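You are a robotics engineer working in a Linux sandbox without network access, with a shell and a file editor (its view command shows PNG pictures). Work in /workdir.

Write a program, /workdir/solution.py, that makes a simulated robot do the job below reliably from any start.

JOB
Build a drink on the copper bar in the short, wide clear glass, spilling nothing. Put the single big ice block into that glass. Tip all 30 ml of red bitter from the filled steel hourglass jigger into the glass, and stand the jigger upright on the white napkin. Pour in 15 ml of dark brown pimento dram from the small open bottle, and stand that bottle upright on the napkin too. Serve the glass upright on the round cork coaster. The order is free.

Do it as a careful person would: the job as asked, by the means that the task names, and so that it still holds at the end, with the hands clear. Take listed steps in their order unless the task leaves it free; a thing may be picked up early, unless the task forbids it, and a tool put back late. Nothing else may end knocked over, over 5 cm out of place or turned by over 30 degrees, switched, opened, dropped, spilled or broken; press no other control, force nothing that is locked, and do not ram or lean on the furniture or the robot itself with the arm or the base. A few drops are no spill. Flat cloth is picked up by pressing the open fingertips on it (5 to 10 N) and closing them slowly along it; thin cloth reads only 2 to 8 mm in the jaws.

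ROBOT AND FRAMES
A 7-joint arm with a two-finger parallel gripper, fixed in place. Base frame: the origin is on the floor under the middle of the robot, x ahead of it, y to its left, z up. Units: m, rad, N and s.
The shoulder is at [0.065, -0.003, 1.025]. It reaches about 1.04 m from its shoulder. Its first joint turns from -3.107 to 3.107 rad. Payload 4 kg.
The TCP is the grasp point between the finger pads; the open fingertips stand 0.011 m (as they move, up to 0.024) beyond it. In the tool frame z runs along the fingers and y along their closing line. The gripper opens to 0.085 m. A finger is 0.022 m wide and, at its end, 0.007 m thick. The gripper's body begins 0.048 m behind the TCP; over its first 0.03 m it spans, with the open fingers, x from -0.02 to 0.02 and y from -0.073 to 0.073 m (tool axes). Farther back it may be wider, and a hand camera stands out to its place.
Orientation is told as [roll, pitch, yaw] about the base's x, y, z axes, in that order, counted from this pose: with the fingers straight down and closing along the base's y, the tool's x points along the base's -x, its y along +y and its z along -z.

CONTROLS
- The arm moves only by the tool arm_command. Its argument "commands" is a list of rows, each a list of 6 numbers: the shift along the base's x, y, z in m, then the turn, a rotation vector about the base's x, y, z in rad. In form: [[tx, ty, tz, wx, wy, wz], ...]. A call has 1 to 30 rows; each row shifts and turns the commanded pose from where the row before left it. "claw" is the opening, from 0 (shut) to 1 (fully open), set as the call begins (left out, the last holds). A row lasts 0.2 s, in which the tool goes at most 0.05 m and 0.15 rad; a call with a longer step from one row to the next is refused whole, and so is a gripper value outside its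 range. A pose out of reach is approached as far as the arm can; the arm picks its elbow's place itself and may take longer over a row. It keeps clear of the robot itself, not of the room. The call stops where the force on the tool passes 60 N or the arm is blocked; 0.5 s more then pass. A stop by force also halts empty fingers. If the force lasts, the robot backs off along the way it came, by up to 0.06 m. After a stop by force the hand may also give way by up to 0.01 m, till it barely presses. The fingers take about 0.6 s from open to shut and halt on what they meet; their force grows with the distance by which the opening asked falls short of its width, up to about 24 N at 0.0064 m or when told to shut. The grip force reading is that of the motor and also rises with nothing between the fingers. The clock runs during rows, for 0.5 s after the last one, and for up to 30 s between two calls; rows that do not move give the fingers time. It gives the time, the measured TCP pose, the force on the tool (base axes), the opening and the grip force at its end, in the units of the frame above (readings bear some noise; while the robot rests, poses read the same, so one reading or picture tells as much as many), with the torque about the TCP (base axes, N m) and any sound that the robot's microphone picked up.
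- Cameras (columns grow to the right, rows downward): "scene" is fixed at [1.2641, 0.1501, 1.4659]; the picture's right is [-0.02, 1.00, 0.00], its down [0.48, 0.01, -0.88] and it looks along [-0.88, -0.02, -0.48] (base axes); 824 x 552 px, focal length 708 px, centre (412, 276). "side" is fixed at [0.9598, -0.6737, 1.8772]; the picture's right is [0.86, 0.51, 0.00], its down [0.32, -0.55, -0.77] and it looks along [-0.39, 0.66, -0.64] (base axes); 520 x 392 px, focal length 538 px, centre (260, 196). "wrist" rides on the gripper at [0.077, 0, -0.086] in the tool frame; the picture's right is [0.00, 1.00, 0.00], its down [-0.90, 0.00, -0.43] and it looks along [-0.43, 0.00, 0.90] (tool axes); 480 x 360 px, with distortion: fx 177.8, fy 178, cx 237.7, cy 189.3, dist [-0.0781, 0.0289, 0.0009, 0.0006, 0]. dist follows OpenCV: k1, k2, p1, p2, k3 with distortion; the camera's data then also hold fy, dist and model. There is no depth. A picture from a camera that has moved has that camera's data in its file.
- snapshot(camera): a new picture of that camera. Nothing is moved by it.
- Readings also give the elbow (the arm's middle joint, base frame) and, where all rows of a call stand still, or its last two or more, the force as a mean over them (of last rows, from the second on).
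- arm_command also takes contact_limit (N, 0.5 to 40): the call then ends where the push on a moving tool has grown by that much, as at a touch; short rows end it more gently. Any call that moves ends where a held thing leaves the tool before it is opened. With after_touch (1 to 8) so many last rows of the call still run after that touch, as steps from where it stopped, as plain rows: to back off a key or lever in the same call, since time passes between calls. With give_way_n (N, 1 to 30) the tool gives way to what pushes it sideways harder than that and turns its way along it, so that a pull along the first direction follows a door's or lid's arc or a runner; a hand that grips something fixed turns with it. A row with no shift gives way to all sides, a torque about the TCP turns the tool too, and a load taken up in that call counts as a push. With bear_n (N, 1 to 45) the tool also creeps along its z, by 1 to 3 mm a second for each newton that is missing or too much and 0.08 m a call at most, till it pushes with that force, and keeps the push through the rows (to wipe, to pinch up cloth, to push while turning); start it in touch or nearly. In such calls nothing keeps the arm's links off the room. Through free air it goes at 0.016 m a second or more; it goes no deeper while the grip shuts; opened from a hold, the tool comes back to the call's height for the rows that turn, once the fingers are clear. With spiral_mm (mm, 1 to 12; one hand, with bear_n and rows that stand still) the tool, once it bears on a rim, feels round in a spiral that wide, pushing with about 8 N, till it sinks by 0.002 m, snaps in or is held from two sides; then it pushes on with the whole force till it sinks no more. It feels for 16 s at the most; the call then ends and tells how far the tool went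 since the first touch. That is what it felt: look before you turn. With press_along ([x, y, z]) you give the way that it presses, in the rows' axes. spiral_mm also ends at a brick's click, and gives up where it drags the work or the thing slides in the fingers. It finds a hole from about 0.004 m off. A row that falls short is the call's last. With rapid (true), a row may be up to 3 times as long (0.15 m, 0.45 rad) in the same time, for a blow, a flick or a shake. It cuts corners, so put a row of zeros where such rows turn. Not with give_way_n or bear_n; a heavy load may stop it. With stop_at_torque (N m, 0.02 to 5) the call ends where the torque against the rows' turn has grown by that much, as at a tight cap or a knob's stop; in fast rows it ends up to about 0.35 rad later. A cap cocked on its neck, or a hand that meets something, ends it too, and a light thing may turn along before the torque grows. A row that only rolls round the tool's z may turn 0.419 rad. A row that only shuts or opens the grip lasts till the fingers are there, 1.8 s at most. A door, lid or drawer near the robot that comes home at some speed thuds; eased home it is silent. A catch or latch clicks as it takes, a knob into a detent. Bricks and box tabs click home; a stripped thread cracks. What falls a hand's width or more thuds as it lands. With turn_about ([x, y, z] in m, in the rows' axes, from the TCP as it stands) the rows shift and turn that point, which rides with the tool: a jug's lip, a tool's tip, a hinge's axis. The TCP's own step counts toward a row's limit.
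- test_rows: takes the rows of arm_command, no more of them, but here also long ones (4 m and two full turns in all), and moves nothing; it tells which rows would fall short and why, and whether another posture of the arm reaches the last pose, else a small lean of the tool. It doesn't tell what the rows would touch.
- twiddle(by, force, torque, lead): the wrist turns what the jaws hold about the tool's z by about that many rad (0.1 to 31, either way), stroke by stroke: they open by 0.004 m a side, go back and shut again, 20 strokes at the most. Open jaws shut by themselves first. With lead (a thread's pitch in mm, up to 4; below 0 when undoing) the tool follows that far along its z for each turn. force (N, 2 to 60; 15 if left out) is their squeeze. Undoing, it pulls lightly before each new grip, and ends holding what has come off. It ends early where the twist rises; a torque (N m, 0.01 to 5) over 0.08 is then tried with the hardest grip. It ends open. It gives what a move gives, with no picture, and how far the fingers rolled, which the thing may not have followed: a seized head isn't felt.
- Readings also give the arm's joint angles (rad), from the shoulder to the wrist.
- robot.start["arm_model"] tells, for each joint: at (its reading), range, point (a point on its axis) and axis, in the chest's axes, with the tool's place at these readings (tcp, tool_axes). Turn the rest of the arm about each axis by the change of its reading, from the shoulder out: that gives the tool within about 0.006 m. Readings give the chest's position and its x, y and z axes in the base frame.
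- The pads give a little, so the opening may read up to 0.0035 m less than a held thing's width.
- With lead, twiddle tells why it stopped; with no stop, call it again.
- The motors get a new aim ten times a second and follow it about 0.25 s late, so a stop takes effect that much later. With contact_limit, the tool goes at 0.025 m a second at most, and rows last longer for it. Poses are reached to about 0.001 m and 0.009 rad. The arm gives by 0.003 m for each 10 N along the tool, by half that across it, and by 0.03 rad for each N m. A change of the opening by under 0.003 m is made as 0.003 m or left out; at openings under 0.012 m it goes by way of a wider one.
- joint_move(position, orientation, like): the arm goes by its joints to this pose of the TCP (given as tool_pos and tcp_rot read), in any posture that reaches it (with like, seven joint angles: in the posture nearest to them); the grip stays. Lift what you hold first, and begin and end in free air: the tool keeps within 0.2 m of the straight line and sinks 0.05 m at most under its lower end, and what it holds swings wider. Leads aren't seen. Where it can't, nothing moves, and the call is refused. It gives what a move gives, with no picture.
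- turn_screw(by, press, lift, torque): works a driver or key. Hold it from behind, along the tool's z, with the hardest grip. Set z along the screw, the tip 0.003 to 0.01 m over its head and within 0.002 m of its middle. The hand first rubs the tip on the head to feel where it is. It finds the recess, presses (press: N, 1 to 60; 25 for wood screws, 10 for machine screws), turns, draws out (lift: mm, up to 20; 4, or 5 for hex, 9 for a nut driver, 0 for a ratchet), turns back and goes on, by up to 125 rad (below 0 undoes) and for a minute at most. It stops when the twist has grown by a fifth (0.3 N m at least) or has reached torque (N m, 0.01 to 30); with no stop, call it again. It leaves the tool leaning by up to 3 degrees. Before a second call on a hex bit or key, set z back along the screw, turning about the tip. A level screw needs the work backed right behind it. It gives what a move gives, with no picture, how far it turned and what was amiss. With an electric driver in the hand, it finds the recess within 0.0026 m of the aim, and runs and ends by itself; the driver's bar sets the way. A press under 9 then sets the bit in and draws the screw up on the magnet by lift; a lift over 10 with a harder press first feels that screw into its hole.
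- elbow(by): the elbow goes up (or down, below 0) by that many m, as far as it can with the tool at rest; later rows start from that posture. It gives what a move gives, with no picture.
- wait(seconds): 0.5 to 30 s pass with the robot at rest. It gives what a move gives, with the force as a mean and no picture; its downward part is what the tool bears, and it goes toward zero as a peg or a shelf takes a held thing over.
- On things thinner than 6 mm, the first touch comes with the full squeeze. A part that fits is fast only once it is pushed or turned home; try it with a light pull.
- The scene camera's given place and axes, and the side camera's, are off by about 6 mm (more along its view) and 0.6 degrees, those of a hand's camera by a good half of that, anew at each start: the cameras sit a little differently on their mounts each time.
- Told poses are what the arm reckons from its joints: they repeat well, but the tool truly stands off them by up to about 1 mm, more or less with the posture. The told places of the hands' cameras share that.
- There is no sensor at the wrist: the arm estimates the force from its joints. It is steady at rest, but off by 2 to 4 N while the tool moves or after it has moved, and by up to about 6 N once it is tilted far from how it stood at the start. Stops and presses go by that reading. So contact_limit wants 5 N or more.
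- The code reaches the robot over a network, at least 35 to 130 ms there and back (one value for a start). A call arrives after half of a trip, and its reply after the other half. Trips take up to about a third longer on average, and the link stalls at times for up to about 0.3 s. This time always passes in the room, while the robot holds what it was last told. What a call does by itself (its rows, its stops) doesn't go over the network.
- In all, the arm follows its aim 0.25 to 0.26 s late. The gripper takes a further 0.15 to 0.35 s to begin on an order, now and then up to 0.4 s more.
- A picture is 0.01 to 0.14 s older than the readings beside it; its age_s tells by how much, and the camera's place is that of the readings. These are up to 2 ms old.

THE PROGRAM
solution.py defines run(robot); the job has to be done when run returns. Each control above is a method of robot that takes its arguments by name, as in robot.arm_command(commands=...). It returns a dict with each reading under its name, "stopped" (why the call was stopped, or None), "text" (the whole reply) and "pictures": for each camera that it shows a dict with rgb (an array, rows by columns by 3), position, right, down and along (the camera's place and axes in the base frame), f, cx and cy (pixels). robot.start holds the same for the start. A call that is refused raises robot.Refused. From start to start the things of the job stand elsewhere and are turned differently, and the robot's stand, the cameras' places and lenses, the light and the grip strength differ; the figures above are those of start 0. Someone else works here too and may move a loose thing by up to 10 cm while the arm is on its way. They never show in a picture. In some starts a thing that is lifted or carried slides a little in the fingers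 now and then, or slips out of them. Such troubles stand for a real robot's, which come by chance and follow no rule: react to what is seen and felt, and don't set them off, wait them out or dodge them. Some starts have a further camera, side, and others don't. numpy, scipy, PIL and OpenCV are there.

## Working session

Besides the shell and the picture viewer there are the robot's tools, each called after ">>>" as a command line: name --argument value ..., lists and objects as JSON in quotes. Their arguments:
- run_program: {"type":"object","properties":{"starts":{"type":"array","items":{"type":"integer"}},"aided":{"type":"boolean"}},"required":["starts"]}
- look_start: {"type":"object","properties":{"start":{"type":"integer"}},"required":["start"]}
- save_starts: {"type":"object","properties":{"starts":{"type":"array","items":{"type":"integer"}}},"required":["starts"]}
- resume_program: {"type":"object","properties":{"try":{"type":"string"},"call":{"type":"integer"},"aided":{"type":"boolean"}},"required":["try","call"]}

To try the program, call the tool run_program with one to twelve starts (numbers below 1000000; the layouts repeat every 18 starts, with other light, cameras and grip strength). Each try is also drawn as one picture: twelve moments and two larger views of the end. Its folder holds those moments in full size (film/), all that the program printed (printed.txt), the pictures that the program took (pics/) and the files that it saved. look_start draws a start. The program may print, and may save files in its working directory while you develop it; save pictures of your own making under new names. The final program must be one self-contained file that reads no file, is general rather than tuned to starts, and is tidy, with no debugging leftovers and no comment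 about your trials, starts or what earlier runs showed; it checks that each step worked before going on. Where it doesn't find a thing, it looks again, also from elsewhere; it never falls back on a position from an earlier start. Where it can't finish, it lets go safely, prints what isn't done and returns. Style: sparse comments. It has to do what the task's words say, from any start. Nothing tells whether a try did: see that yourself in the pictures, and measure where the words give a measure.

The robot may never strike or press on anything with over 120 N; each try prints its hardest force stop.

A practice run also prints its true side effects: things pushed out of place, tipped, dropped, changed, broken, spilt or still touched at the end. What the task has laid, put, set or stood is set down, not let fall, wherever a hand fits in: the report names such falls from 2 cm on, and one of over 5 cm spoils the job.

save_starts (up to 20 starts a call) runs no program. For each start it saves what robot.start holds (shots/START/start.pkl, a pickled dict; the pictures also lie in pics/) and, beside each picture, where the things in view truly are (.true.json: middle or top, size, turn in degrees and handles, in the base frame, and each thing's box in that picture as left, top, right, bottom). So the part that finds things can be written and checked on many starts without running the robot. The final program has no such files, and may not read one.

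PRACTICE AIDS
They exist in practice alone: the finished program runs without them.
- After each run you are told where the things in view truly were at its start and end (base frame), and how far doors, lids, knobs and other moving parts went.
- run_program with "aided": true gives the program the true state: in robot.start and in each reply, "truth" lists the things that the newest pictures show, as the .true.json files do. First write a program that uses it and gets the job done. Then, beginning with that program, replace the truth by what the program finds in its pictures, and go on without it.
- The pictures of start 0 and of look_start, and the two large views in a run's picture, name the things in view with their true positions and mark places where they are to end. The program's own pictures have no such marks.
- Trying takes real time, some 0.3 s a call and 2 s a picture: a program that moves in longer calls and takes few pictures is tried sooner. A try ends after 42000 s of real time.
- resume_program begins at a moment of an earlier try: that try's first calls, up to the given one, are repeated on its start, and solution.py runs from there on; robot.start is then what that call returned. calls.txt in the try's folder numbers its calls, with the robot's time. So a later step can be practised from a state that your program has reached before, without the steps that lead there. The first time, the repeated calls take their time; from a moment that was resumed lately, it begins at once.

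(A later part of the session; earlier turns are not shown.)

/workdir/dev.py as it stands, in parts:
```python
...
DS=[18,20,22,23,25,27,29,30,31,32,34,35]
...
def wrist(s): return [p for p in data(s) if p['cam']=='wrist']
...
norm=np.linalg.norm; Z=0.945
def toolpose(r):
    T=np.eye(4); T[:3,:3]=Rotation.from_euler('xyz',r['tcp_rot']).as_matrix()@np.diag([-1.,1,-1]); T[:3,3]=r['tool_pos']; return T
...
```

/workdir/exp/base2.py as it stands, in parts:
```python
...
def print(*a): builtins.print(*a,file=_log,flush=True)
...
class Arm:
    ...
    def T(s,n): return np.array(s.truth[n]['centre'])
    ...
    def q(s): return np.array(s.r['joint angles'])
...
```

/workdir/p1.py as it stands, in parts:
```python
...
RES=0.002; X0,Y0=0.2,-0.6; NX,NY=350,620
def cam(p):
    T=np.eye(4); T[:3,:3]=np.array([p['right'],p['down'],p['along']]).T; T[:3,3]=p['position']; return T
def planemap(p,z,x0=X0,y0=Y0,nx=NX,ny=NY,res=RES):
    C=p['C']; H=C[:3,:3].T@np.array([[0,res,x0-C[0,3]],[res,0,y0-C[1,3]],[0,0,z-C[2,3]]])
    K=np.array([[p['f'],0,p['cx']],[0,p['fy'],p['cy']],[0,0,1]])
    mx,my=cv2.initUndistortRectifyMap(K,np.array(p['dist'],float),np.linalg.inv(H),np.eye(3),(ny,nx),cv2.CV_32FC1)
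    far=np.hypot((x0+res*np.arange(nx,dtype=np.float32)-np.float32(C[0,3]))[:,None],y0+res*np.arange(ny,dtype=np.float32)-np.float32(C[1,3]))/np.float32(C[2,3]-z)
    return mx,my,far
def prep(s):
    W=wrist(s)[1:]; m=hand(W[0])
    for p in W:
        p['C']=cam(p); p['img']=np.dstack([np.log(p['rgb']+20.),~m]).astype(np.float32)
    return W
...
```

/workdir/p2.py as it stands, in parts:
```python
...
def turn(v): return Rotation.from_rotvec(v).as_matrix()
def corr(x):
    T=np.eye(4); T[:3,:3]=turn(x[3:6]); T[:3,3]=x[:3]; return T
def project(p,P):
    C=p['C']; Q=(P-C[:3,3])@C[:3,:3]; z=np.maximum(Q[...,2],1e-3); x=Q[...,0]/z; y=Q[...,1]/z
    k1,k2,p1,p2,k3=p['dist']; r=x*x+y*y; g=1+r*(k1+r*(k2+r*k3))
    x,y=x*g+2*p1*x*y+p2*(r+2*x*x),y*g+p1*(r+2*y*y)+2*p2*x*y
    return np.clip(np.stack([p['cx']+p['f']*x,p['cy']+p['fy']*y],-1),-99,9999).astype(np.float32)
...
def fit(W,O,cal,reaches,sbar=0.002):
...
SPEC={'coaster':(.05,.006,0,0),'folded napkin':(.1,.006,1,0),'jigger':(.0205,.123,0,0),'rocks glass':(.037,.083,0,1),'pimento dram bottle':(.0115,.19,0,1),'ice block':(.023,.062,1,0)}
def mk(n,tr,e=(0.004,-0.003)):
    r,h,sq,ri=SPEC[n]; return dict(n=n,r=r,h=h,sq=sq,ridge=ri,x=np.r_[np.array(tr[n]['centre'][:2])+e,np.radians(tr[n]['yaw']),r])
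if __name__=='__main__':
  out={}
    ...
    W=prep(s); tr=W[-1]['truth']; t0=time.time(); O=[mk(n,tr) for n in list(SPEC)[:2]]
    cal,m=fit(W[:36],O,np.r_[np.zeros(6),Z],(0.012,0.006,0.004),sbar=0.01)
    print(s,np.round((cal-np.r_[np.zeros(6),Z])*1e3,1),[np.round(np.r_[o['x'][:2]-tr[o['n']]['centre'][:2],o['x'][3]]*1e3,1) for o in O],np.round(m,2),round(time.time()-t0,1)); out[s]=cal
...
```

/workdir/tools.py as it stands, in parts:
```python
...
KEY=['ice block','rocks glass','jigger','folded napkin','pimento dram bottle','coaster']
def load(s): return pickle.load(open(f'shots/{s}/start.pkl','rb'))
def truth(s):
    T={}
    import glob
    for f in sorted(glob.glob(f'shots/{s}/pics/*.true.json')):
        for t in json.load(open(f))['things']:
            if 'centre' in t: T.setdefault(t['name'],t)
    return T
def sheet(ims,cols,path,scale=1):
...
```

```bash
cd /workdir && python - <<'E'
from p2 import *
for s in (22,27,31,25):
    W=prep(s); T=np.array([toolpose(p['read']) for p in W]); C=np.array([cam(p) for p in W]); M0=np.linalg.inv(T[0])@C[0]
    def res(v):
        G=T@M0@corr(v); return np.r_[(G[:,:3,3]+v[6:9]-C[:,:3,3]).ravel(),0.1*Rotation.from_matrix(turn(v[9:12])@G[:,:3,:3]@C[:,:3,:3].transpose(0,2,1)).as_rotvec().ravel()]
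    r=optimize.least_squares(res,np.zeros(12)); M=M0@corr(r.x); n=len(W)*3
    print(s,M[:3,3]*1e3,Rotation.from_matrix(M[:3,:3]).as_rotvec()*1e3,r.x[6:]*1e3,r.fun[:n].std()*1e3,r.fun[n:].std()*1e4)
E
sed -i 's/^def cam(p):/def told(p):/; s/^def planemap/def cam(p): return toolpose(p["read"])@p["M"]\ndef planemap/; s/p\[.C.\]=cam(p); p\[.img.\]/p["M"]=np.linalg.inv(toolpose(W[0]["read"]))@told(W[0]); p["C"]=cam(p); p["img"]/' p1.py && python p2.py
```

```text
22 [ 76.845    0.0254 -86.101 ] [-348.9669 -348.9069 1542.5213] [ 1.4443  0.2976 -0.3753  0.8583  1.3841 -0.2058] 0.15964351622136772 0.635853961356941
27 [ 76.8371  -0.0089 -86.2801] [-348.6571 -348.9084 1542.3746] [-0.5092 -1.3734 -0.5405 -1.5621 -0.7468 -0.5244] 0.1606401543411289 0.6117914293200631
31 [ 76.8735  -0.0451 -86.2371] [-348.8858 -348.8506 1542.5698] [-0.6438 -1.5313 -0.5512  0.9677 -1.5595  1.6319] 0.1710396468313983 0.5752337529663463
25 [ 75.6624  -0.0243 -83.7022] [-348.9417 -348.8243 1542.3112] [-1.1532  0.5353 -0.1666 -0.8572  2.4094  0.6142] 0.14418406149089505 0.6033868284374972
18 [ 4.   0.2 -1.1  2.9  0.9  0.6 -0.2] [array([-0.1,  0.2, 49.9]), array([-1.7, -0.2, 99.4])] [0.2 0.2] 0.1
20 [ 2.5 -1.  -6.3  0.1 -0.9  0.1 -1. ] [array([ 1.2,  0.1, 50. ]), array([-0.7,  0.8, 99.5])] [0.21 0.18] 0.2
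22 [-0.2  0.9  2.4  3.6 -4.3  3.8 -1.3] [array([ 1.7,  1.2, 49.9]), array([ 0.7,  0.8, 99.3])] [0.23 0.23] 0.2
23 [ 0.4  1.7  1.   3.3  2.8 -0.1 -1.5] [array([ 0.6, -0.1, 49.9]), array([-0.6, -0.6, 99. ])] [0.21 0.2 ] 0.2
25 [  1.5   2.4 -11.1   1.7  -2.7  -1.6  -1.5] [array([-0.7, -0.5, 49.9]), array([-1.8, -1.8, 99.1])] [0.23 0.29] 0.2
27 [-3.1 -1.   5.5 -3.1 -8.7 -2.2  0.5] [array([ 0.3, -0.5, 49.9]), array([-0.4, -1.3, 98.8])] [0.19 0.23] 0.2
29 [ 3.8 -1.4 -5.2 -1.6 -4.1 -5.4 -1.3] [array([-1. , -0.8, 49.9]), array([-1.4, -1.6, 98.7])] [0.2  0.24] 0.2
30 [ 3.2  4.1  0.8  8.  -3.2 -1.  -0.4] [array([-1.4, -0.3, 49.7]), array([-2.8, -1.8, 98.5])] [0.27 0.22] 0.2
31 [ 4.5 -2.  -1.7  1.2 -1.3  5.8 -0. ] [array([-0.2,  0.6, 49.9]), array([ -1.9,   0.4, 100.3])] [0.28 0.22] 0.1
32 [ 0.9  0.4  1.8  8.1 -1.7 -3.   1.3] [array([-0.3, -0.4, 49.9]), array([-1.4, -1.9, 99.2])] [0.21 0.21] 0.2
34 [ 4.1  3.  -4.4 -3.8 -1.4  1.8 -1.5] [array([ 0.2, -0.2, 49.9]), array([-0.6, -1.1, 99. ])] [0.2 0.2] 0.2
35 [ 4.2  0.9  3.1  5.8  3.8 -8.6  0.1] [array([-0. , -0.7, 50. ]), array([-1.2, -0.6, 98.7])] [0.2  0.23] 0.2
```

```bash
cd /workdir && python - <<'E'
from p2 import *
cals=pickle.load(open('cal.pkl','rb')); ims=[]
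for s in DS:
    W=prep(s)[:36]; A=np.median(np.array([p['rgb'] for p in W]),0).astype(np.float32)
    p=W[0]; T=toolpose(p['read']); p['C']=cam(p)@corr(cals[s]); w=p['read']['width']/2
    ys=np.arange(.035,.058,.0001); zs=np.arange(.018,-.035,-.0001); row=[]; out=[]
    for sg in (-1,1):
        P=np.stack(np.broadcast_arrays(.011,sg*ys[None,:],zs[:,None]),-1)@T[:3,:3].T+T[:3,3]; uv=project(p,P)
        im=cv2.remap(A,uv[...,0],uv[...,1],cv2.INTER_CUBIC); g=im[...,2][200:400].mean(0); d=np.gradient(ndimage.gaussian_filter1d(g,3)); out+=[ys[np.argmax(d)]*1e3]
        k=np.argmax(d); g=im[:,k+15:k+40,2].mean(1); d=np.gradient(ndimage.gaussian_filter1d(g,3)); out+=[zs[300+np.argmin(d[300:])]*1e3]
        row.append(np.clip(im*1.5,0,255).astype(np.uint8))
    print(s,np.round(out,1),'lat',round((out[2]-out[0])/2,2),'sep',round((out[2]+out[0])/2,2)); ims+=row
sheet(ims,12,'v/a.png',0.6)
E
```

```text
18 [ 42.4 -29.1  44.4 -28.8] lat 1.0 sep 43.4
20 [ 43.8 -27.3  43.7 -27.4] lat -0.05 sep 43.75
22 [ 43.9 -27.   44.4 -27.1] lat 0.25 sep 44.15
23 [ 42.8 -28.2  44.4 -28. ] lat 0.8 sep 43.6
25 [ 42.6 -27.3  45.1 -27.3] lat 1.25 sep 43.85
27 [ 42.7 -30.   44.7 -29.9] lat 1.0 sep 43.7
29 [ 42.4 -28.8  44.4 -28.5] lat 1.0 sep 43.4
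30 [ 42.2 -29.9  43.7 -29.8] lat 0.75 sep 42.95
31 [ 41.9 -30.1  44.1 -30. ] lat 1.1 sep 43.0
32 [ 42.5 -29.9  44.3 -29.8] lat 0.9 sep 43.4
34 [ 42.5 -28.2  44.4 -28.2] lat 0.95 sep 43.45
35 [ 42.5 -29.7  44.6 -29.7] lat 1.05 sep 43.55
```

View /workdir/v/a.png

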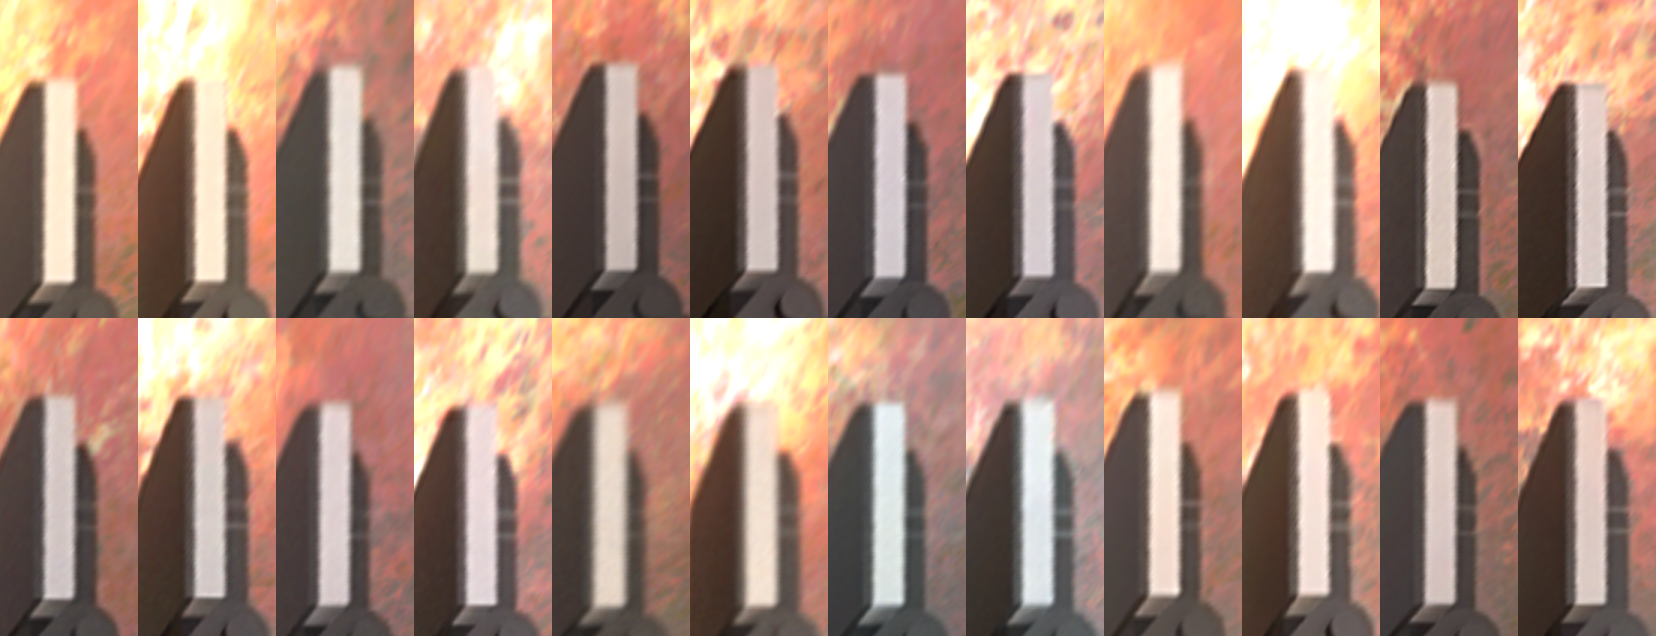

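```bash
cd /workdir && cat > t1.py <<'E'
from p2 import *
def lat(W,cal):
    A=np.median(np.array([p['rgb'][200:290] for p in W[:20]]),0).astype(np.float32)
    p=W[0]; T=toolpose(p['read']); p['C']=cam(p)@corr(cal)
    ys=np.arange(.035,.058,.0001); zs=np.arange(.018,-.035,-.0001); out=[]
    for sg in (-1,1):
        P=np.stack(np.broadcast_arrays(.011,sg*ys[None,:],zs[:,None]),-1)@T[:3,:3].T+T[:3,3]; uv=project(p,P)
        im=cv2.remap(A,uv[...,0],uv[...,1]-200,cv2.INTER_CUBIC); g=im[...,2][200:400].mean(0); d=np.gradient(ndimage.gaussian_filter1d(g,3)); out+=[ys[np.argmax(d)]*1e3]
        k=np.argmax(d); g=im[:,k+15:k+40,2].mean(1); d=np.gradient(ndimage.gaussian_filter1d(g,3)); out+=[zs[300+np.argmin(d[300:])]*1e3]
    return (out[2]-out[0])/2,(out[2]+out[0])/2,out[1]
for d in (0,-0.5,0.5):
  R=[]
  for s in DS:
    W=prep(s); tr=W[-1]['truth']; O=[mk(n,tr) for n in list(SPEC)[:2]]
    for p in W: p['cx']+=d; p['cy']+=d
    cal,m=fit(W[:36],O,np.r_[np.zeros(6),Z],(0.012,0.006,0.004,0.004),sbar=0.0003)
    R.append(np.r_[(cal-np.r_[np.zeros(6),Z])*1e3,(O[0]['x'][:2]-tr['coaster']['centre'][:2])*1e3,m,lat(W,cal)])
  print(d,np.round(np.mean(R,0),2),'\n',np.round(np.std(R,0),2))
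E
python t1.py
```

```text
0 [  2.18   0.89  -1.62   2.47  -1.73  -0.81  -0.04  -0.05  -0.13   0.21   0.23   0.87  43.5  -29.21] 
 [2.25 2.04 4.88 3.62 3.12 3.69 0.06 0.82 0.54 0.02 0.05 0.38 0.35 0.76]
-0.5 [  1.42   0.39  -1.46   3.99  -2.52  -0.53  -0.07  -0.12  -0.19   0.2    0.22   0.28  43.68 -28.59] 
 [2.25 2.04 4.9  3.64 3.19 3.7  0.06 0.8  0.55 0.02 0.05 0.39 0.39 0.8 ]
0.5 [  2.91   1.47  -1.75   1.13  -0.89  -1.09  -0.02   0.02  -0.06   0.23   0.24   1.43  43.29 -29.85] 
 [2.2  1.98 4.92 3.52 3.2  3.7  0.07 0.82 0.56 0.04 0.05 0.41 0.34 0.75]
```

```bash
cd /workdir && sed -i 's/p\["M"\]=np/p["cx"]-=0.5; p["cy"]-=0.5; p["M"]=np/' p1.py && sed -i 's/sbar=0.01)/sbar=0.0003)/' p2.py && python p2.py >/dev/null && cat > p3.py <<'E'
from p2 import *
cals=pickle.load(open('cal.pkl','rb'))
def ready(s):
    W=prep(s)
    for p in W: p['C']=cam(p)@corr(cals[s])
    return W,W[-1]['truth']
def crop(p,c,z,half,res):
    n=int(2*half/res); mx,my,far=planemap(p,z,c[0]-half,c[1]-half,n,n,res); return cv2.remap(p['rgb'],mx,my,cv2.INTER_CUBIC)[::-1,::-1].copy(),cv2.remap(p['img'][...,3],mx,my,cv2.INTER_LINEAR).mean(),far[n//2,n//2]
if __name__=='__main__':
  n=sys.argv[1]; half=float(sys.argv[2]); ims=[]
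  for s in DS[int(sys.argv[3])::2]:
    W,tr=ready(s); c=tr[n]['centre']; L=[crop(p,c,Z+SPEC[n][1],half,half/80)+(p['tag'],) for p in W]
    L=sorted([l for l in L if l[1]>0.9],key=lambda l:l[2])[:11]
    for l in L: cv2.putText(l[0],'%s %.1f'%(str(l[3])[:3],l[2]),(2,12),0,0.45,(0,255,0),1); ims.append(l[0])
    ims+=[ims[-1]*0]*(11-len(L))
  sheet(ims,11,'v/%s.png'%sys.argv[4])
E
python p3.py 'rocks glass' 0.06 0 a; python p3.py 'ice block' 0.05 1 b
```

```text
(no output)
```

View /workdir/v/a.png

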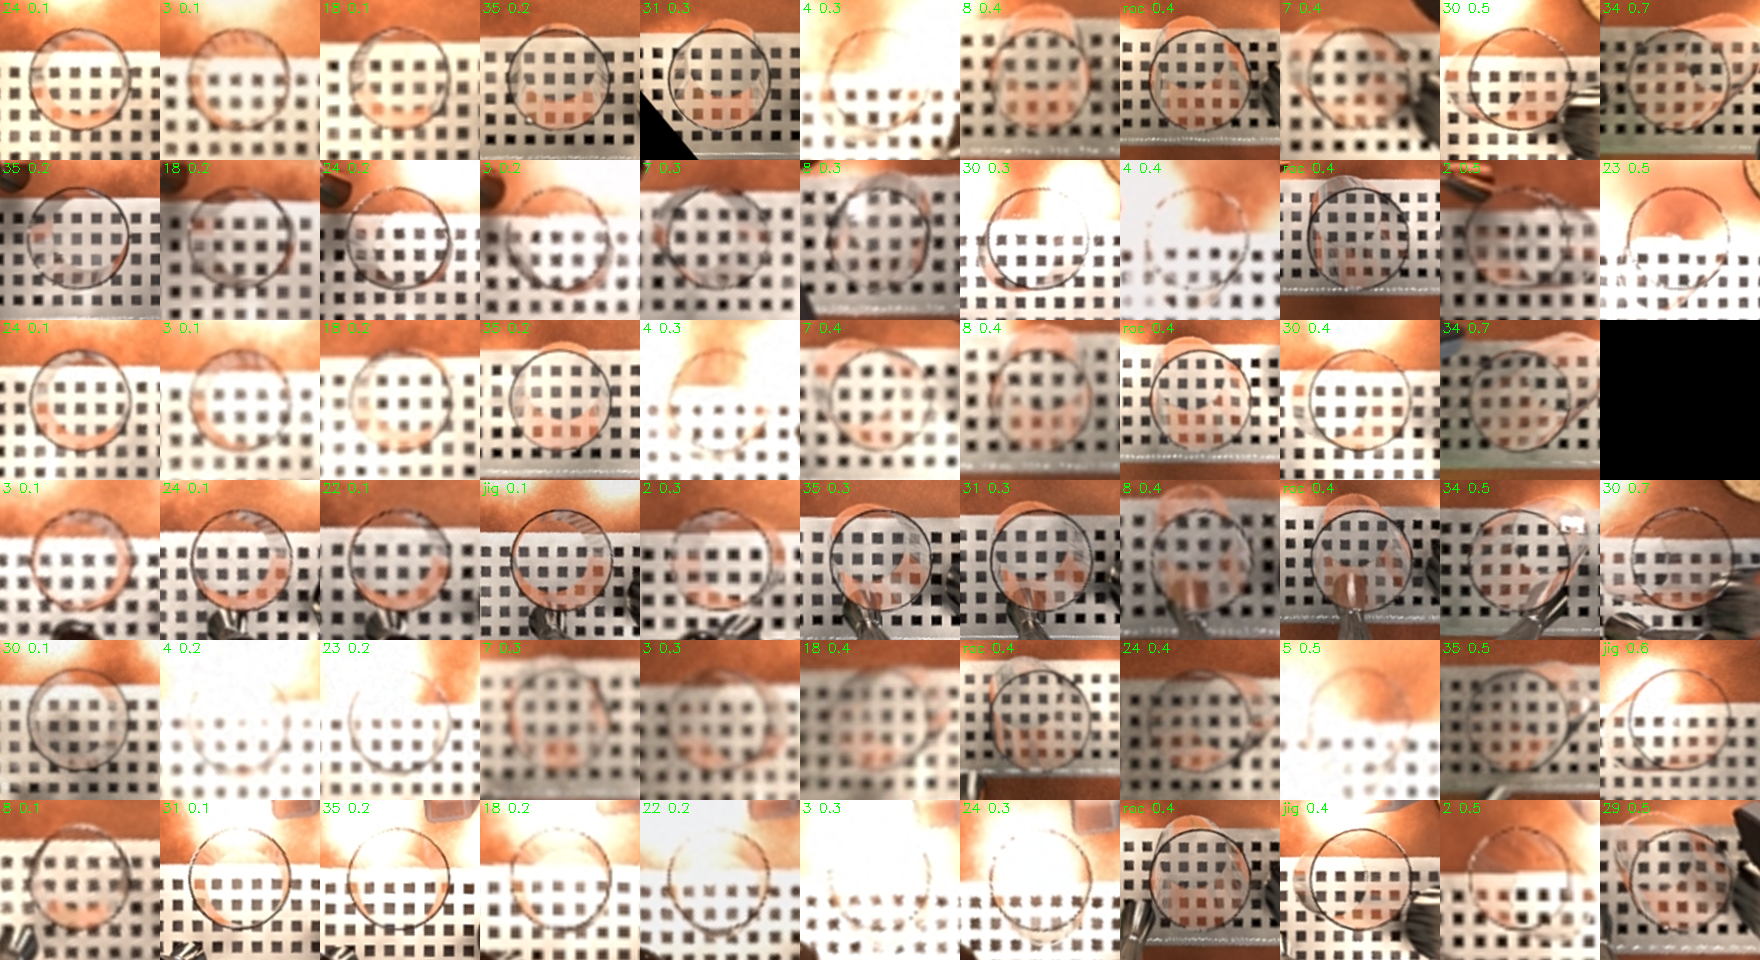

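View /workdir/v/b.png

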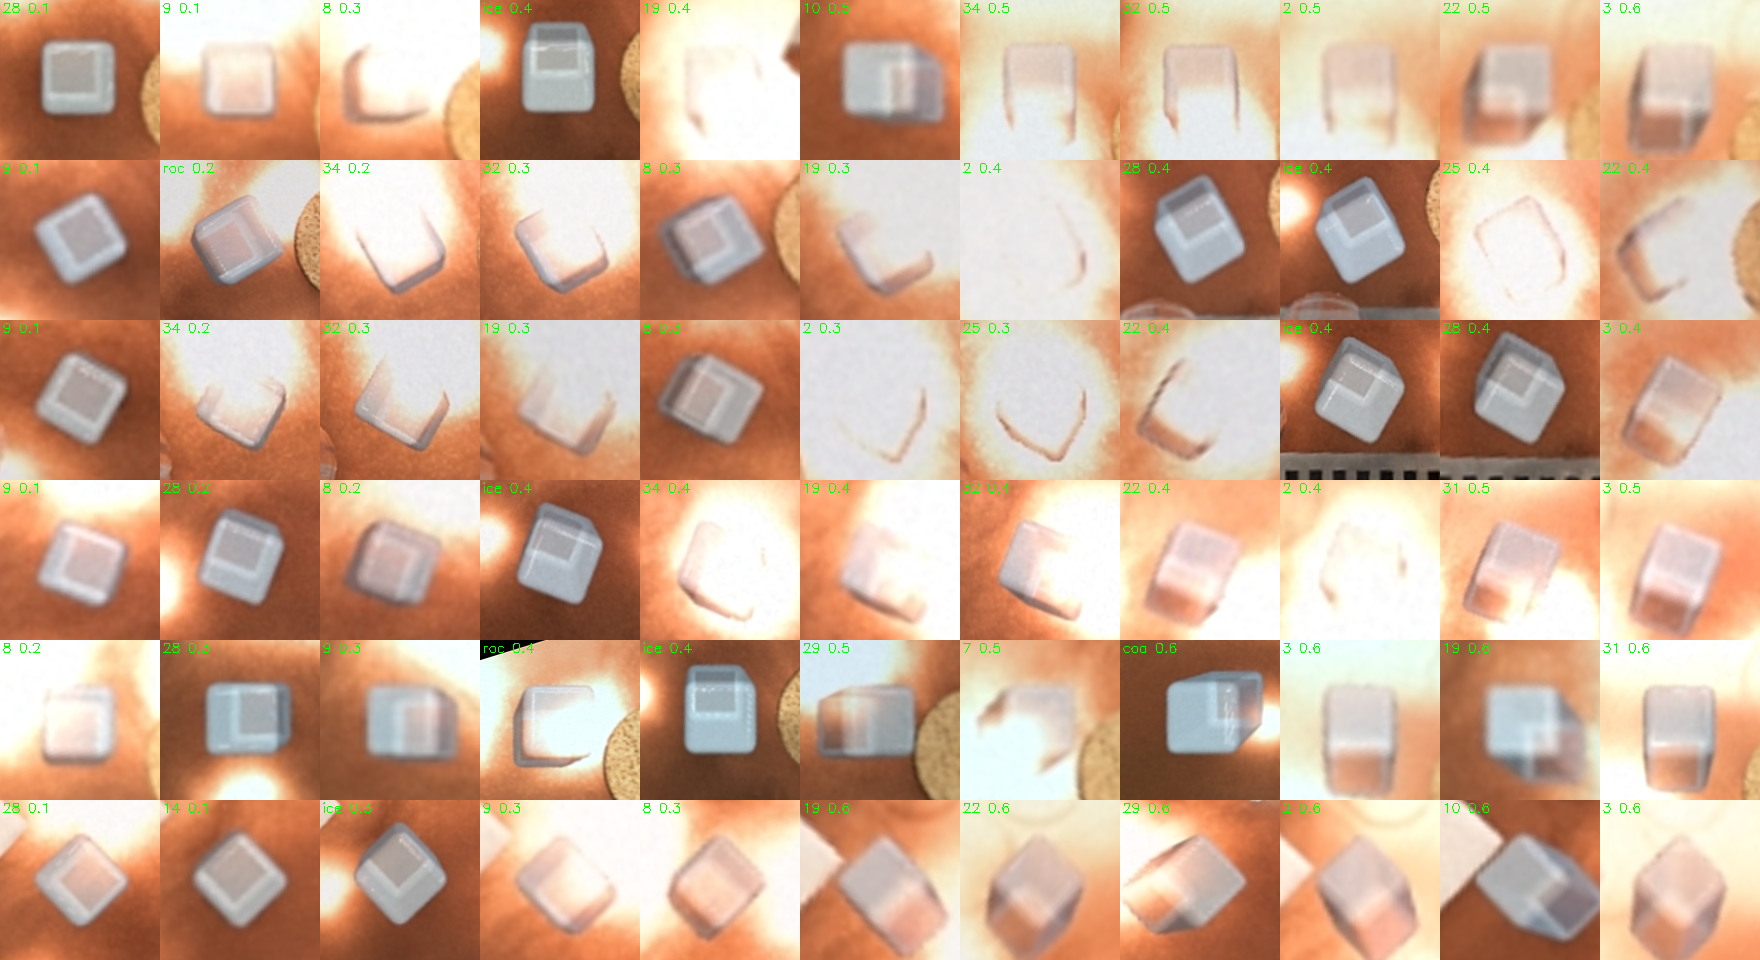

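```bash
cd /workdir && python - <<'E'
from dev import *
import json,glob
T={}
for s in range(18):
    t=truth(s); off=np.array(t['mixing tin']['centre'])-[.378,.046,1.009] if 'mixing tin' in t else None
    if off is None: continue
    for f in glob.glob(f'shots/{s}/pics/*.true.json'):
        for x in json.load(open(f))['things']:
            if 'centre' in x and x['name'] not in KEY and 'size' in x:
                c=np.array(x['centre'])-off; T.setdefault((x['name'],round(c[0]*25),round(c[1]*25)),(c,x['size'],x.get('foot_top_z'),x.get('yaw')))
L=[]
for k,v in sorted(T.items(),key=lambda kv:kv[1][0][1]):
    if any(norm(v[0]-l[1])<0.01 and l[0]==k[0] for l in L): continue
    L.append((k[0],)+v); print(k[0],v[0].round(3),v[1],v[2],v[3],end=' ; ')
pickle.dump(L,open('clutter.pkl','wb'))
E
```

```text
red bitter bottle cap [ 0.49  -0.45   1.235] [0.032, 0.032, 0.019] [1.226, 1.245] 102.0 ; bar torch [ 0.315 -0.441  1.025] [0.112, 0.064, 0.16] [0.945, 1.105] 90.0 ; wide jigger [ 0.356 -0.361  1.005] [0.055, 0.054, 0.12] [0.945, 1.065] 90.0 ; tall jigger [ 0.342 -0.303  1.013] [0.043, 0.042, 0.136] [0.945, 1.081] 90.0 ; ice cube [ 0.609 -0.234  0.962] [0.027, 0.027, 0.027] [0.949, 0.976] -153.0 ; ice cube [ 0.609 -0.187  0.962] [0.027, 0.027, 0.027] [0.949, 0.976] 158.0 ; ice cube [ 0.65  -0.163  0.962] [0.027, 0.027, 0.027] [0.949, 0.976] 87.0 ; cocktail strainer [0.68  0.029 0.952] [0.177, 0.106, 0.015] [0.945, 0.96] 102.0 ; mixing tin [0.378 0.046 1.009] [0.082, 0.08, 0.128] [0.945, 1.073] 90.0 ; medium shaker tin [0.325 0.456 1.03 ] [0.088, 0.086, 0.17] [0.945, 1.115] 90.0 ; shaker lid [0.434 0.477 1.082] [0.082, 0.082, 0.077] [1.043, 1.121] 90.0 ; cobbler shaker [0.435 0.477 0.998] [0.077, 0.075, 0.106] [0.945, 1.051] 90.0 ; cut mixing glass [0.325 0.553 1.013] [0.074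, 0.072, 0.135] [0.945, 1.08] 90.0 ; large shaker tin [0.403 0.579 1.034] [0.092, 0.09, 0.178] [0.945, 1.123] 90.0 ; dropper cap [0.415 0.64  1.005] [0.022, 0.022, 0.097] [0.956, 1.053] 90.0 ; salt tube cap [0.365 0.646 1.026] [0.029, 0.029, 0.02] [1.016, 1.036] 90.0 ; salt tube [0.365 0.646 0.989] [0.024, 0.024, 0.088] [0.945, 1.033] 90.0 ; 
```

```bash
cd /workdir && cat > p4.py <<'E'
from p3 import *
G=0.004; GX0,GY0,GNX,GNY=-0.1,-1.0,340,500
def stuff(W):
    L=[]
    for p in W:
        mx,my,far=planemap(p,Z+0.002,GX0,GY0,GNX,GNY,G)
        w=cv2.remap(cv2.GaussianBlur(p['img'],(0,0),0.7),mx,my,cv2.INTER_LINEAR); ok=(w[...,3]>0.99)&(far<2.2)
        w=w[...,:3]; m=ok.astype(np.float32)[...,None]
        low=cv2.GaussianBlur(w*m,(0,0),2.0)/(cv2.GaussianBlur(m,(0,0),2.0)[...,None]+1e-6)
        L.append((w-low,low,ok,far))
    ok=np.array([l[2] for l in L]); near=ok&(np.array([l[3] for l in L])<1.3); n=near.sum(0)
    def med(k):
        S=np.where(near[...,None],np.array([l[k] for l in L]),9); S.sort(0); return np.take_along_axis(S,(n//2)[None,...,None],0)[0]
    H,M=med(0),med(1); H[n==0]=0
    E0=cv2.GaussianBlur((H*H).mean(-1),(0,0),2); out=[]
    for h,low,o,far in L:
        e=cv2.GaussianBlur(((h-H)**2).mean(-1)*o,(0,0),2)/(0.6*E0+0.035**2)
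        d=low-M; chroma=np.maximum(0,-(d[...,0]-d[...,2])-np.maximum(0,d[...,2]))/0.25
        dark=(low[...,0]<np.log(95))
        out.append((np.maximum(np.maximum(e,chroma**2),dark*2.0),o))
    return out,M
if __name__=='__main__':
    W,tr=ready(int(sys.argv[1])); V=[p for p in W if p['tag'] in list(range(12))+list(range(17,23))]
    S,M=stuff(V); ims=[]
    for k in (1,3,7,9,14,16):
        p=V[k]; mx,my,far=planemap(p,Z,GX0,GY0,GNX,GNY,G)
        ims+=[cv2.remap(p['rgb'],mx,my,1)[::-1,::-1],(np.clip(S[k][0]*128,0,255)*S[k][1]).astype(np.uint8)[::-1,::-1]]
    sheet(ims,4,'v/a.png',0.95)
E
python p4.py 18
```

```text
(no output)
```

View /workdir/v/a.png

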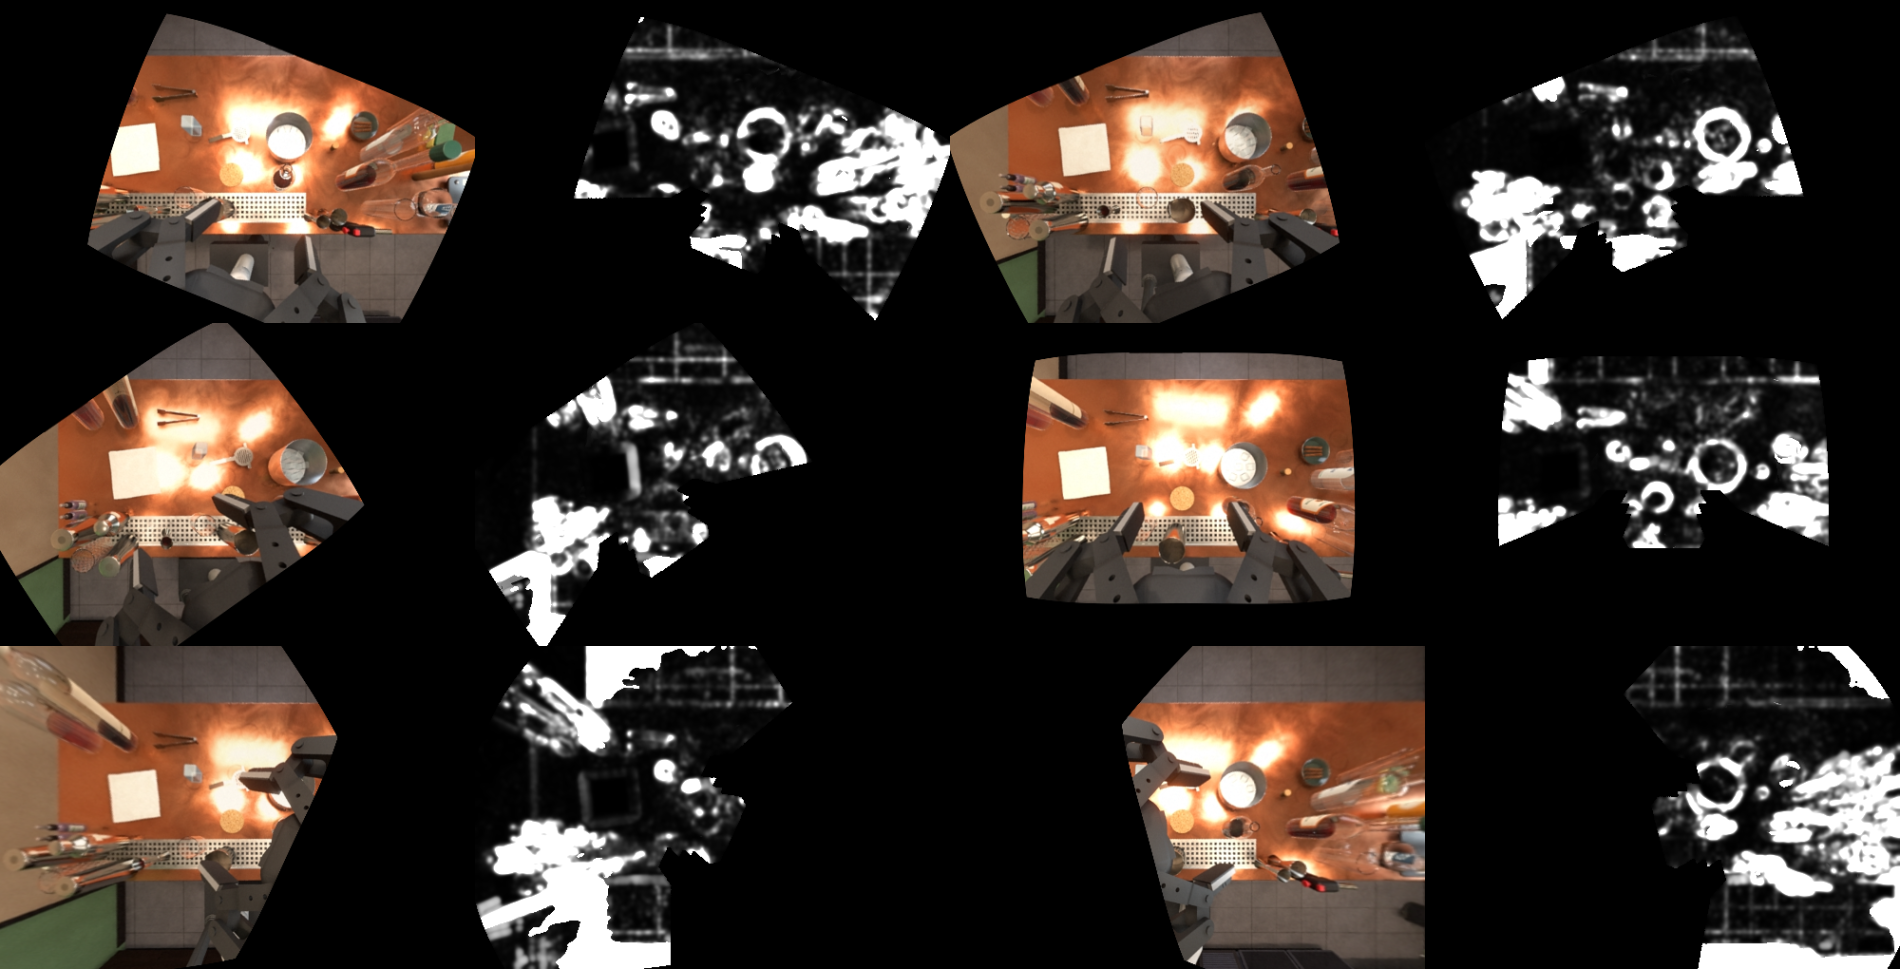

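```bash
cd /workdir && cat > p5.py <<'E'
from p4 import *
CL=pickle.load(open('clutter.pkl','rb'))
HG=0.006; HX0,HY0,HNX,HNY=0.2,-0.66,130,225
def hull(V,S):
    hs=np.arange(0.01,0.35,0.01); occ=np.zeros((len(hs),HNX,HNY),np.float32); N=occ.copy()
    for p,(e,o) in zip(V,S):
        c=p['C'][:3,3]; e=np.clip((e-0.25)/0.75,0,1).astype(np.float32); e=cv2.morphologyEx(e,cv2.MORPH_CLOSE,cv2.getStructuringElement(2,(9,9)))
        src=np.dstack([e*o,o]).astype(np.float32)
        for k,h in enumerate(hs):
            if c[2]-Z-h<0.04: break
            f=(c[2]-Z)/(c[2]-Z-h)
            A=np.array([[f*HG/G,0,(c[1]+f*(HY0-c[1])-GY0)/G],[0,f*HG/G,(c[0]+f*(HX0-c[0])-GX0)/G]])
            w=cv2.warpAffine(src,A,(HNY,HNX),flags=cv2.INTER_LINEAR|cv2.WARP_INVERSE_MAP); occ[k]+=w[...,0]; N[k]+=w[...,1]
    return hs,(occ+0.8)/(N+0.8),N
def show(H,tr):
    im=cv2.applyColorMap(np.clip(H/0.34*255,0,255).astype(np.uint8),cv2.COLORMAP_TURBO)[...,::-1]; im=cv2.resize(im,None,fx=3,fy=3,interpolation=0)
    off=np.array(tr['mixing tin']['centre'])-[.378,.046,1.009]
    for c,r in [(l[1]+off,l[2][1]/2) for l in CL]+[(tr[n]['centre'],tr[n]['size'][1]/2) for n in KEY if 'nap' not in n]:
        cv2.circle(im,(int((c[1]-HY0)/HG*3+1),int((c[0]-HX0)/HG*3+1)),int(r/HG*3),(255,255,255),1)
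    return im[::-1,::-1]
if __name__=='__main__':
    ims=[]
    for s in DS[:9]:
        W,tr=ready(s); V=[p for p in W if p['tag'] in list(range(int(sys.argv[1])))]; t0=time.time()
        S,M=stuff(V); hs,occ,N=hull(V,S)
        H=np.cumprod(ndimage.maximum_filter(occ,(3,1,1))>float(sys.argv[2]),0).sum(0)*0.01; ims.append(show(H,tr))
        at=lambda c,r: H[np.hypot(*(np.mgrid[:HNX,:HNY]*HG+np.array([HX0-c[0],HY0-c[1]])[:,None,None]))<r].max().round(2)
        print(s,round(time.time()-t0,1),[(n[:6],float(at(tr[n]['centre'],0.05))) for n in ('mixing tin','jigger','pimento dram bottle','cobbler shaker','tall jigger','rocks glass','coaster')])
    sheet(ims,3,'v/a.png',0.95)
E
python p5.py 23 0.7
```

```text
18 0.8 [('mixing', 0.34), ('jigger', 0.26), ('piment', 0.28), ('cobble', 0.29), ('tall j', 0.34), ('rocks ', 0.14), ('coaste', 0.06)]
20 0.7 [('mixing', 0.34), ('jigger', 0.33), ('piment', 0.34), ('cobble', 0.27), ('tall j', 0.34), ('rocks ', 0.28), ('coaste', 0.07)]
22 0.7 [('mixing', 0.27), ('jigger', 0.25), ('piment', 0.34), ('cobble', 0.3), ('tall j', 0.34), ('rocks ', 0.26), ('coaste', 0.11)]
23 0.7 [('mixing', 0.34), ('jigger', 0.34), ('piment', 0.33), ('cobble', 0.3), ('tall j', 0.34), ('rocks ', 0.22), ('coaste', 0.32)]
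25 0.7 [('mixing', 0.33), ('jigger', 0.32), ('piment', 0.32), ('cobble', 0.31), ('tall j', 0.33), ('rocks ', 0.11), ('coaste', 0.13)]
27 0.7 [('mixing', 0.34), ('jigger', 0.34), ('piment', 0.34), ('cobble', 0.27), ('tall j', 0.34), ('rocks ', 0.24), ('coaste', 0.11)]
29 0.7 [('mixing', 0.34), ('jigger', 0.34), ('piment', 0.33), ('cobble', 0.3), ('tall j', 0.34), ('rocks ', 0.34), ('coaste', 0.22)]
30 0.7 [('mixing', 0.33), ('jigger', 0.34), ('piment', 0.32), ('cobble', 0.27), ('tall j', 0.34), ('rocks ', 0.18), ('coaste', 0.32)]
31 0.7 [('mixing', 0.34), ('jigger', 0.34), ('piment', 0.34), ('cobble', 0.31), ('tall j', 0.34), ('rocks ', 0.1), ('coaste', 0.13)]
```

View /workdir/v/a.png

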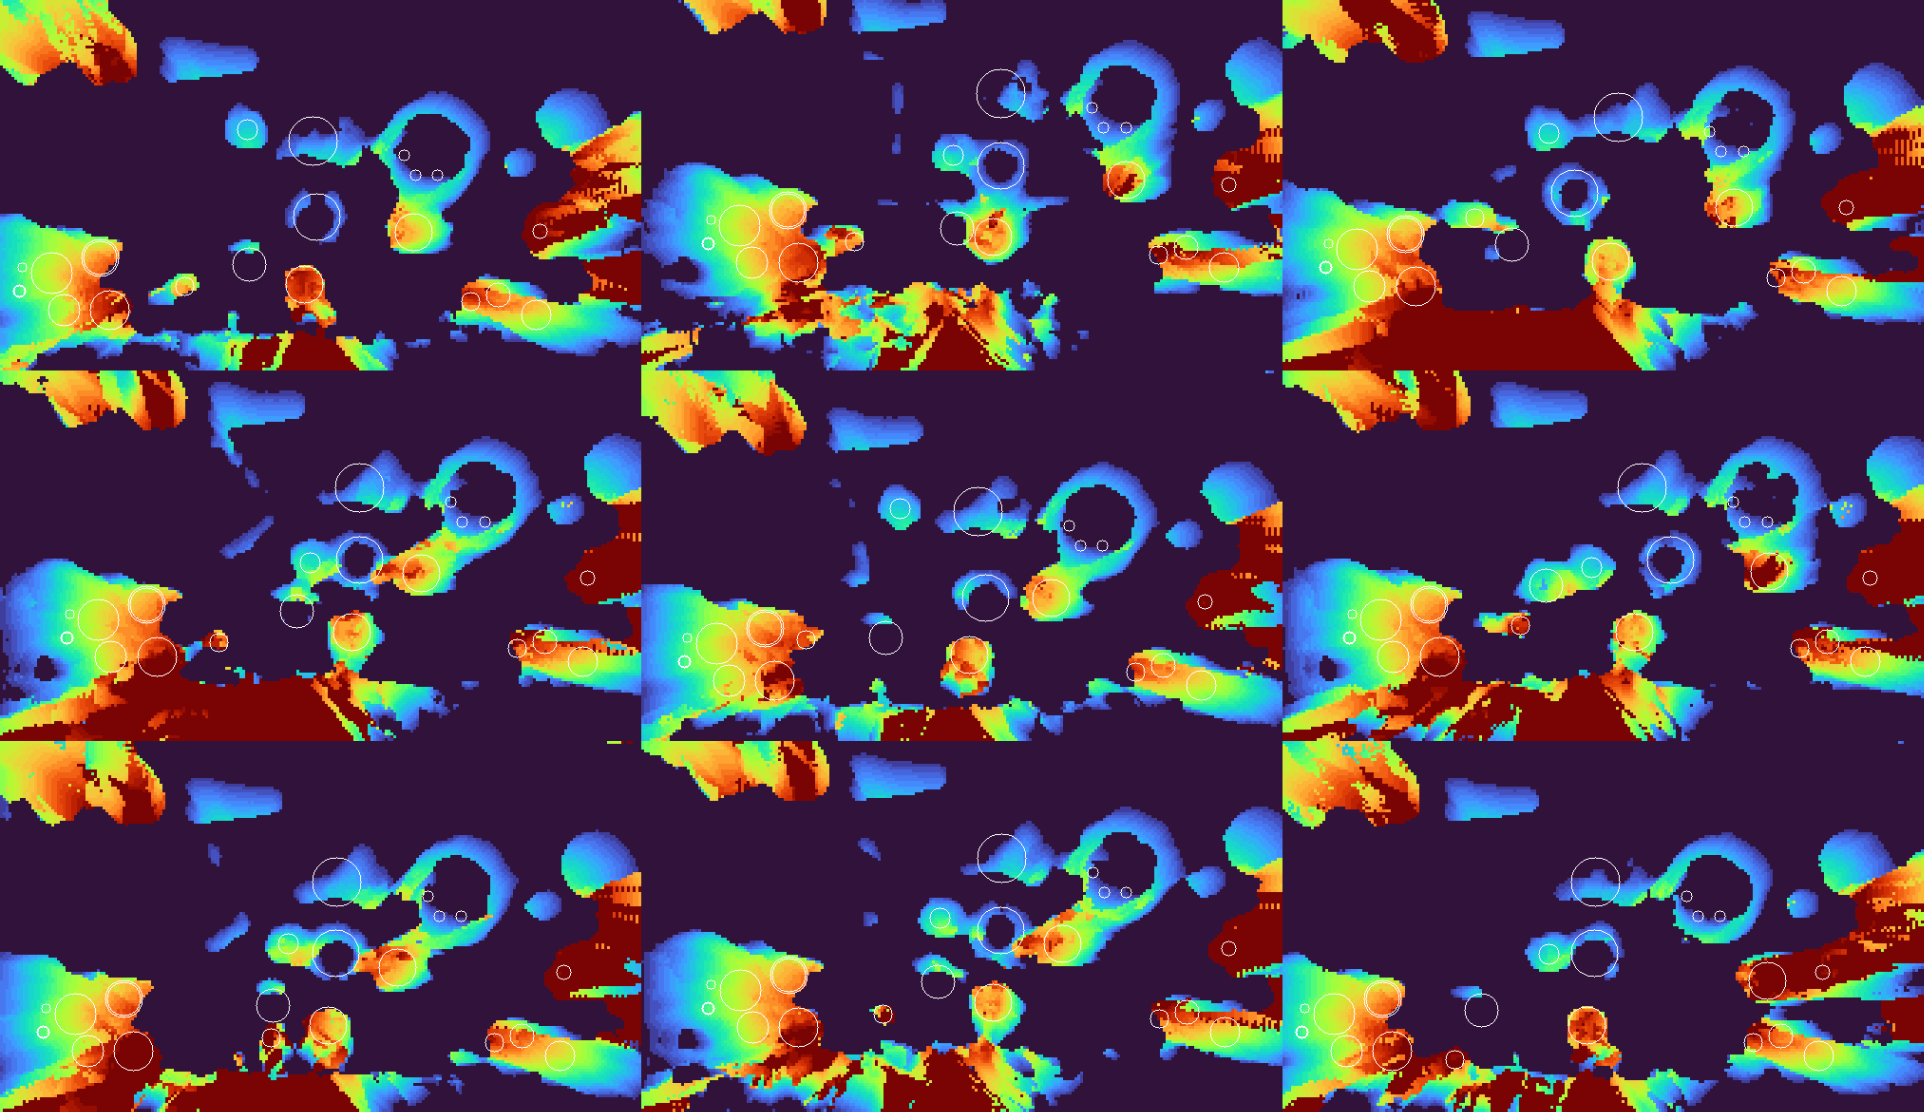

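```bash
cd /workdir && cat > p6.py <<'E'
from p3 import *
from scipy import fft
CL=pickle.load(open('clutter.pkl','rb'))
def ground(p,eps=0.03,lim=1.3):
    c=p['C'][:3,3]; h=c[2]-Z; res=h/220; n=int(2*lim*220); o=c[:2]-lim*h
    mx,my,far=planemap(p,Z,o[0],o[1],n,n,res); w=cv2.remap(p['img'],mx,my,cv2.INTER_LINEAR)
    ok=(cv2.erode(w[...,3],np.ones((5,5)))>0.99)&(far<lim)
    gx=cv2.Sobel(w,cv2.CV_32F,0,1,scale=1/8)[...,:3]; gy=cv2.Sobel(w,cv2.CV_32F,1,0,scale=1/8)[...,:3]
    J=cv2.GaussianBlur(np.dstack([(gx*gx).mean(-1),(gy*gy).mean(-1),(gx*gy).mean(-1)]),(0,0),0.8)
    wt=ok/(1+far**2); d=wt/(J[...,0]+J[...,1]+eps**2)
    p['F']=np.dstack([(J[...,0]-J[...,1])*d,2*J[...,2]*d,wt]).astype(np.float32); p['lim']=lim
R3=0.0025; AX0,AY0,ANX,ANY=0.2,-0.72,320,576
def plane(W,h):
    S=np.zeros((ANX,ANY,3),np.float32)
    for p in W:
        c=p['C'][:3,3]; d=c[2]-Z-h
        if d<0.07: continue
        f=220/d; A=np.array([[f*R3,0,(AY0-c[1])*f+p['lim']*220],[0,f*R3,(AX0-c[0])*f+p['lim']*220]])
        S+=cv2.warpAffine(p['F'],A,(ANY,ANX),flags=cv2.INTER_LINEAR|cv2.WARP_INVERSE_MAP)
    return (S[...,0]+1j*S[...,1])/(S[...,2]+1.5),S[...,2]
RS=np.r_[0.012:0.052:0.002,0.052:0.096:0.003]
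c=(fft.fftfreq(ANX,1/ANX)[:,None]+1j*fft.fftfreq(ANY,1/ANY))*R3
KS=[]
for r in RS:
    k=np.exp(-0.5*((abs(c)-r)/0.0012)**2); KS.append(fft.fft2((k/k.sum()*np.exp(-2j*np.angle(c))).astype(np.complex64)))
KS=np.array(KS)
def sweep(W):
    for p in W: ground(p)
    hs=np.arange(0.03,0.345,0.006); B=[];I=[]
    for h in hs:
        F,N=plane(W,h); n=len(RS) if h<0.11 else 20
        S=fft.ifft2(KS[:n]*fft.fft2(F)).real*np.minimum(1,(RS[:n]/0.03)**0.3).astype(np.float32)[:,None,None]; B.append(S.max(0)); I.append(S.argmax(0))
    B=np.array(B); I=np.array(I); m=(B==ndimage.maximum_filter(B,(9,9,9)))&(B>0.22)
    return sorted([(B[k,i,j],AX0+i*R3,AY0+j*R3,hs[k],RS[I[k,i,j]]) for k,i,j in np.argwhere(m)],reverse=True)
if __name__=='__main__':
    out={}
    for s in DS:
        W,tr=ready(s); V=[p for p in W if p['tag'] in range(int(sys.argv[1]))]; t0=time.time()
        L=np.array(sweep(V)); off=np.array(tr['mixing tin']['centre'])-[.378,.046,1.009]; L[:,1:3]-=off[:2]; out[s]=L
        print(s,round(time.time()-t0),len(L),(L[:,0]>0.3).sum(),end=' | ')
    pickle.dump(out,open('rings.pkl','wb'))
E
cat > p6v.py <<'E'
from dev import *
out=pickle.load(open('rings.pkl','rb')); CL=pickle.load(open('clutter.pkl','rb')); ims=[]; th=float(sys.argv[1])
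for s in DS[int(sys.argv[2])::2]:
    tr=wrist(s)[-1]['truth']; off=np.array(tr['mixing tin']['centre'])-[.378,.046,1.009]
    im=np.zeros((520,940,3),np.uint8); px=lambda c:(int((0.75-c[1])*660),int((0.95-c[0])*660))
    for c,r in [(l[1],l[2][1]/2) for l in CL]+[(tr[n]['centre']-off,tr[n]['size'][1]/2) for n in KEY if 'nap' not in n]: cv2.circle(im,px(c),int(r*660),(70,70,70),-1)
    for v,x,y,h,r in out[s]:
        if v<th: continue
        col=(0,255,0) if v>0.4 else (255,255,0) if v>0.33 else (255,80,80); cv2.circle(im,px((x,y)),int(r*660),col,1); q=px((x,y)); cv2.putText(im,'%d'%round(h*100),(q[0]-8,q[1]+4+int((0.12-h)*120)),0,0.42,col,1)
    cv2.putText(im,str(s),(450,20),0,0.7,(255,255,255)); ims.append(im)
sheet(ims,2,'v/a.png',1)
E
python p6.py 23; python p6v.py 0.28 0
```

```text
18 5 39 23 | 20 5 28 20 | 22 5 34 20 | 23 5 34 22 | 25 5 35 21 | 27 6 32 24 | 29 5 35 25 | 30 5 29 21 | 31 5 37 17 | 32 6 31 20 | 34 6 31 22 | 35 6 31 24 | 
```

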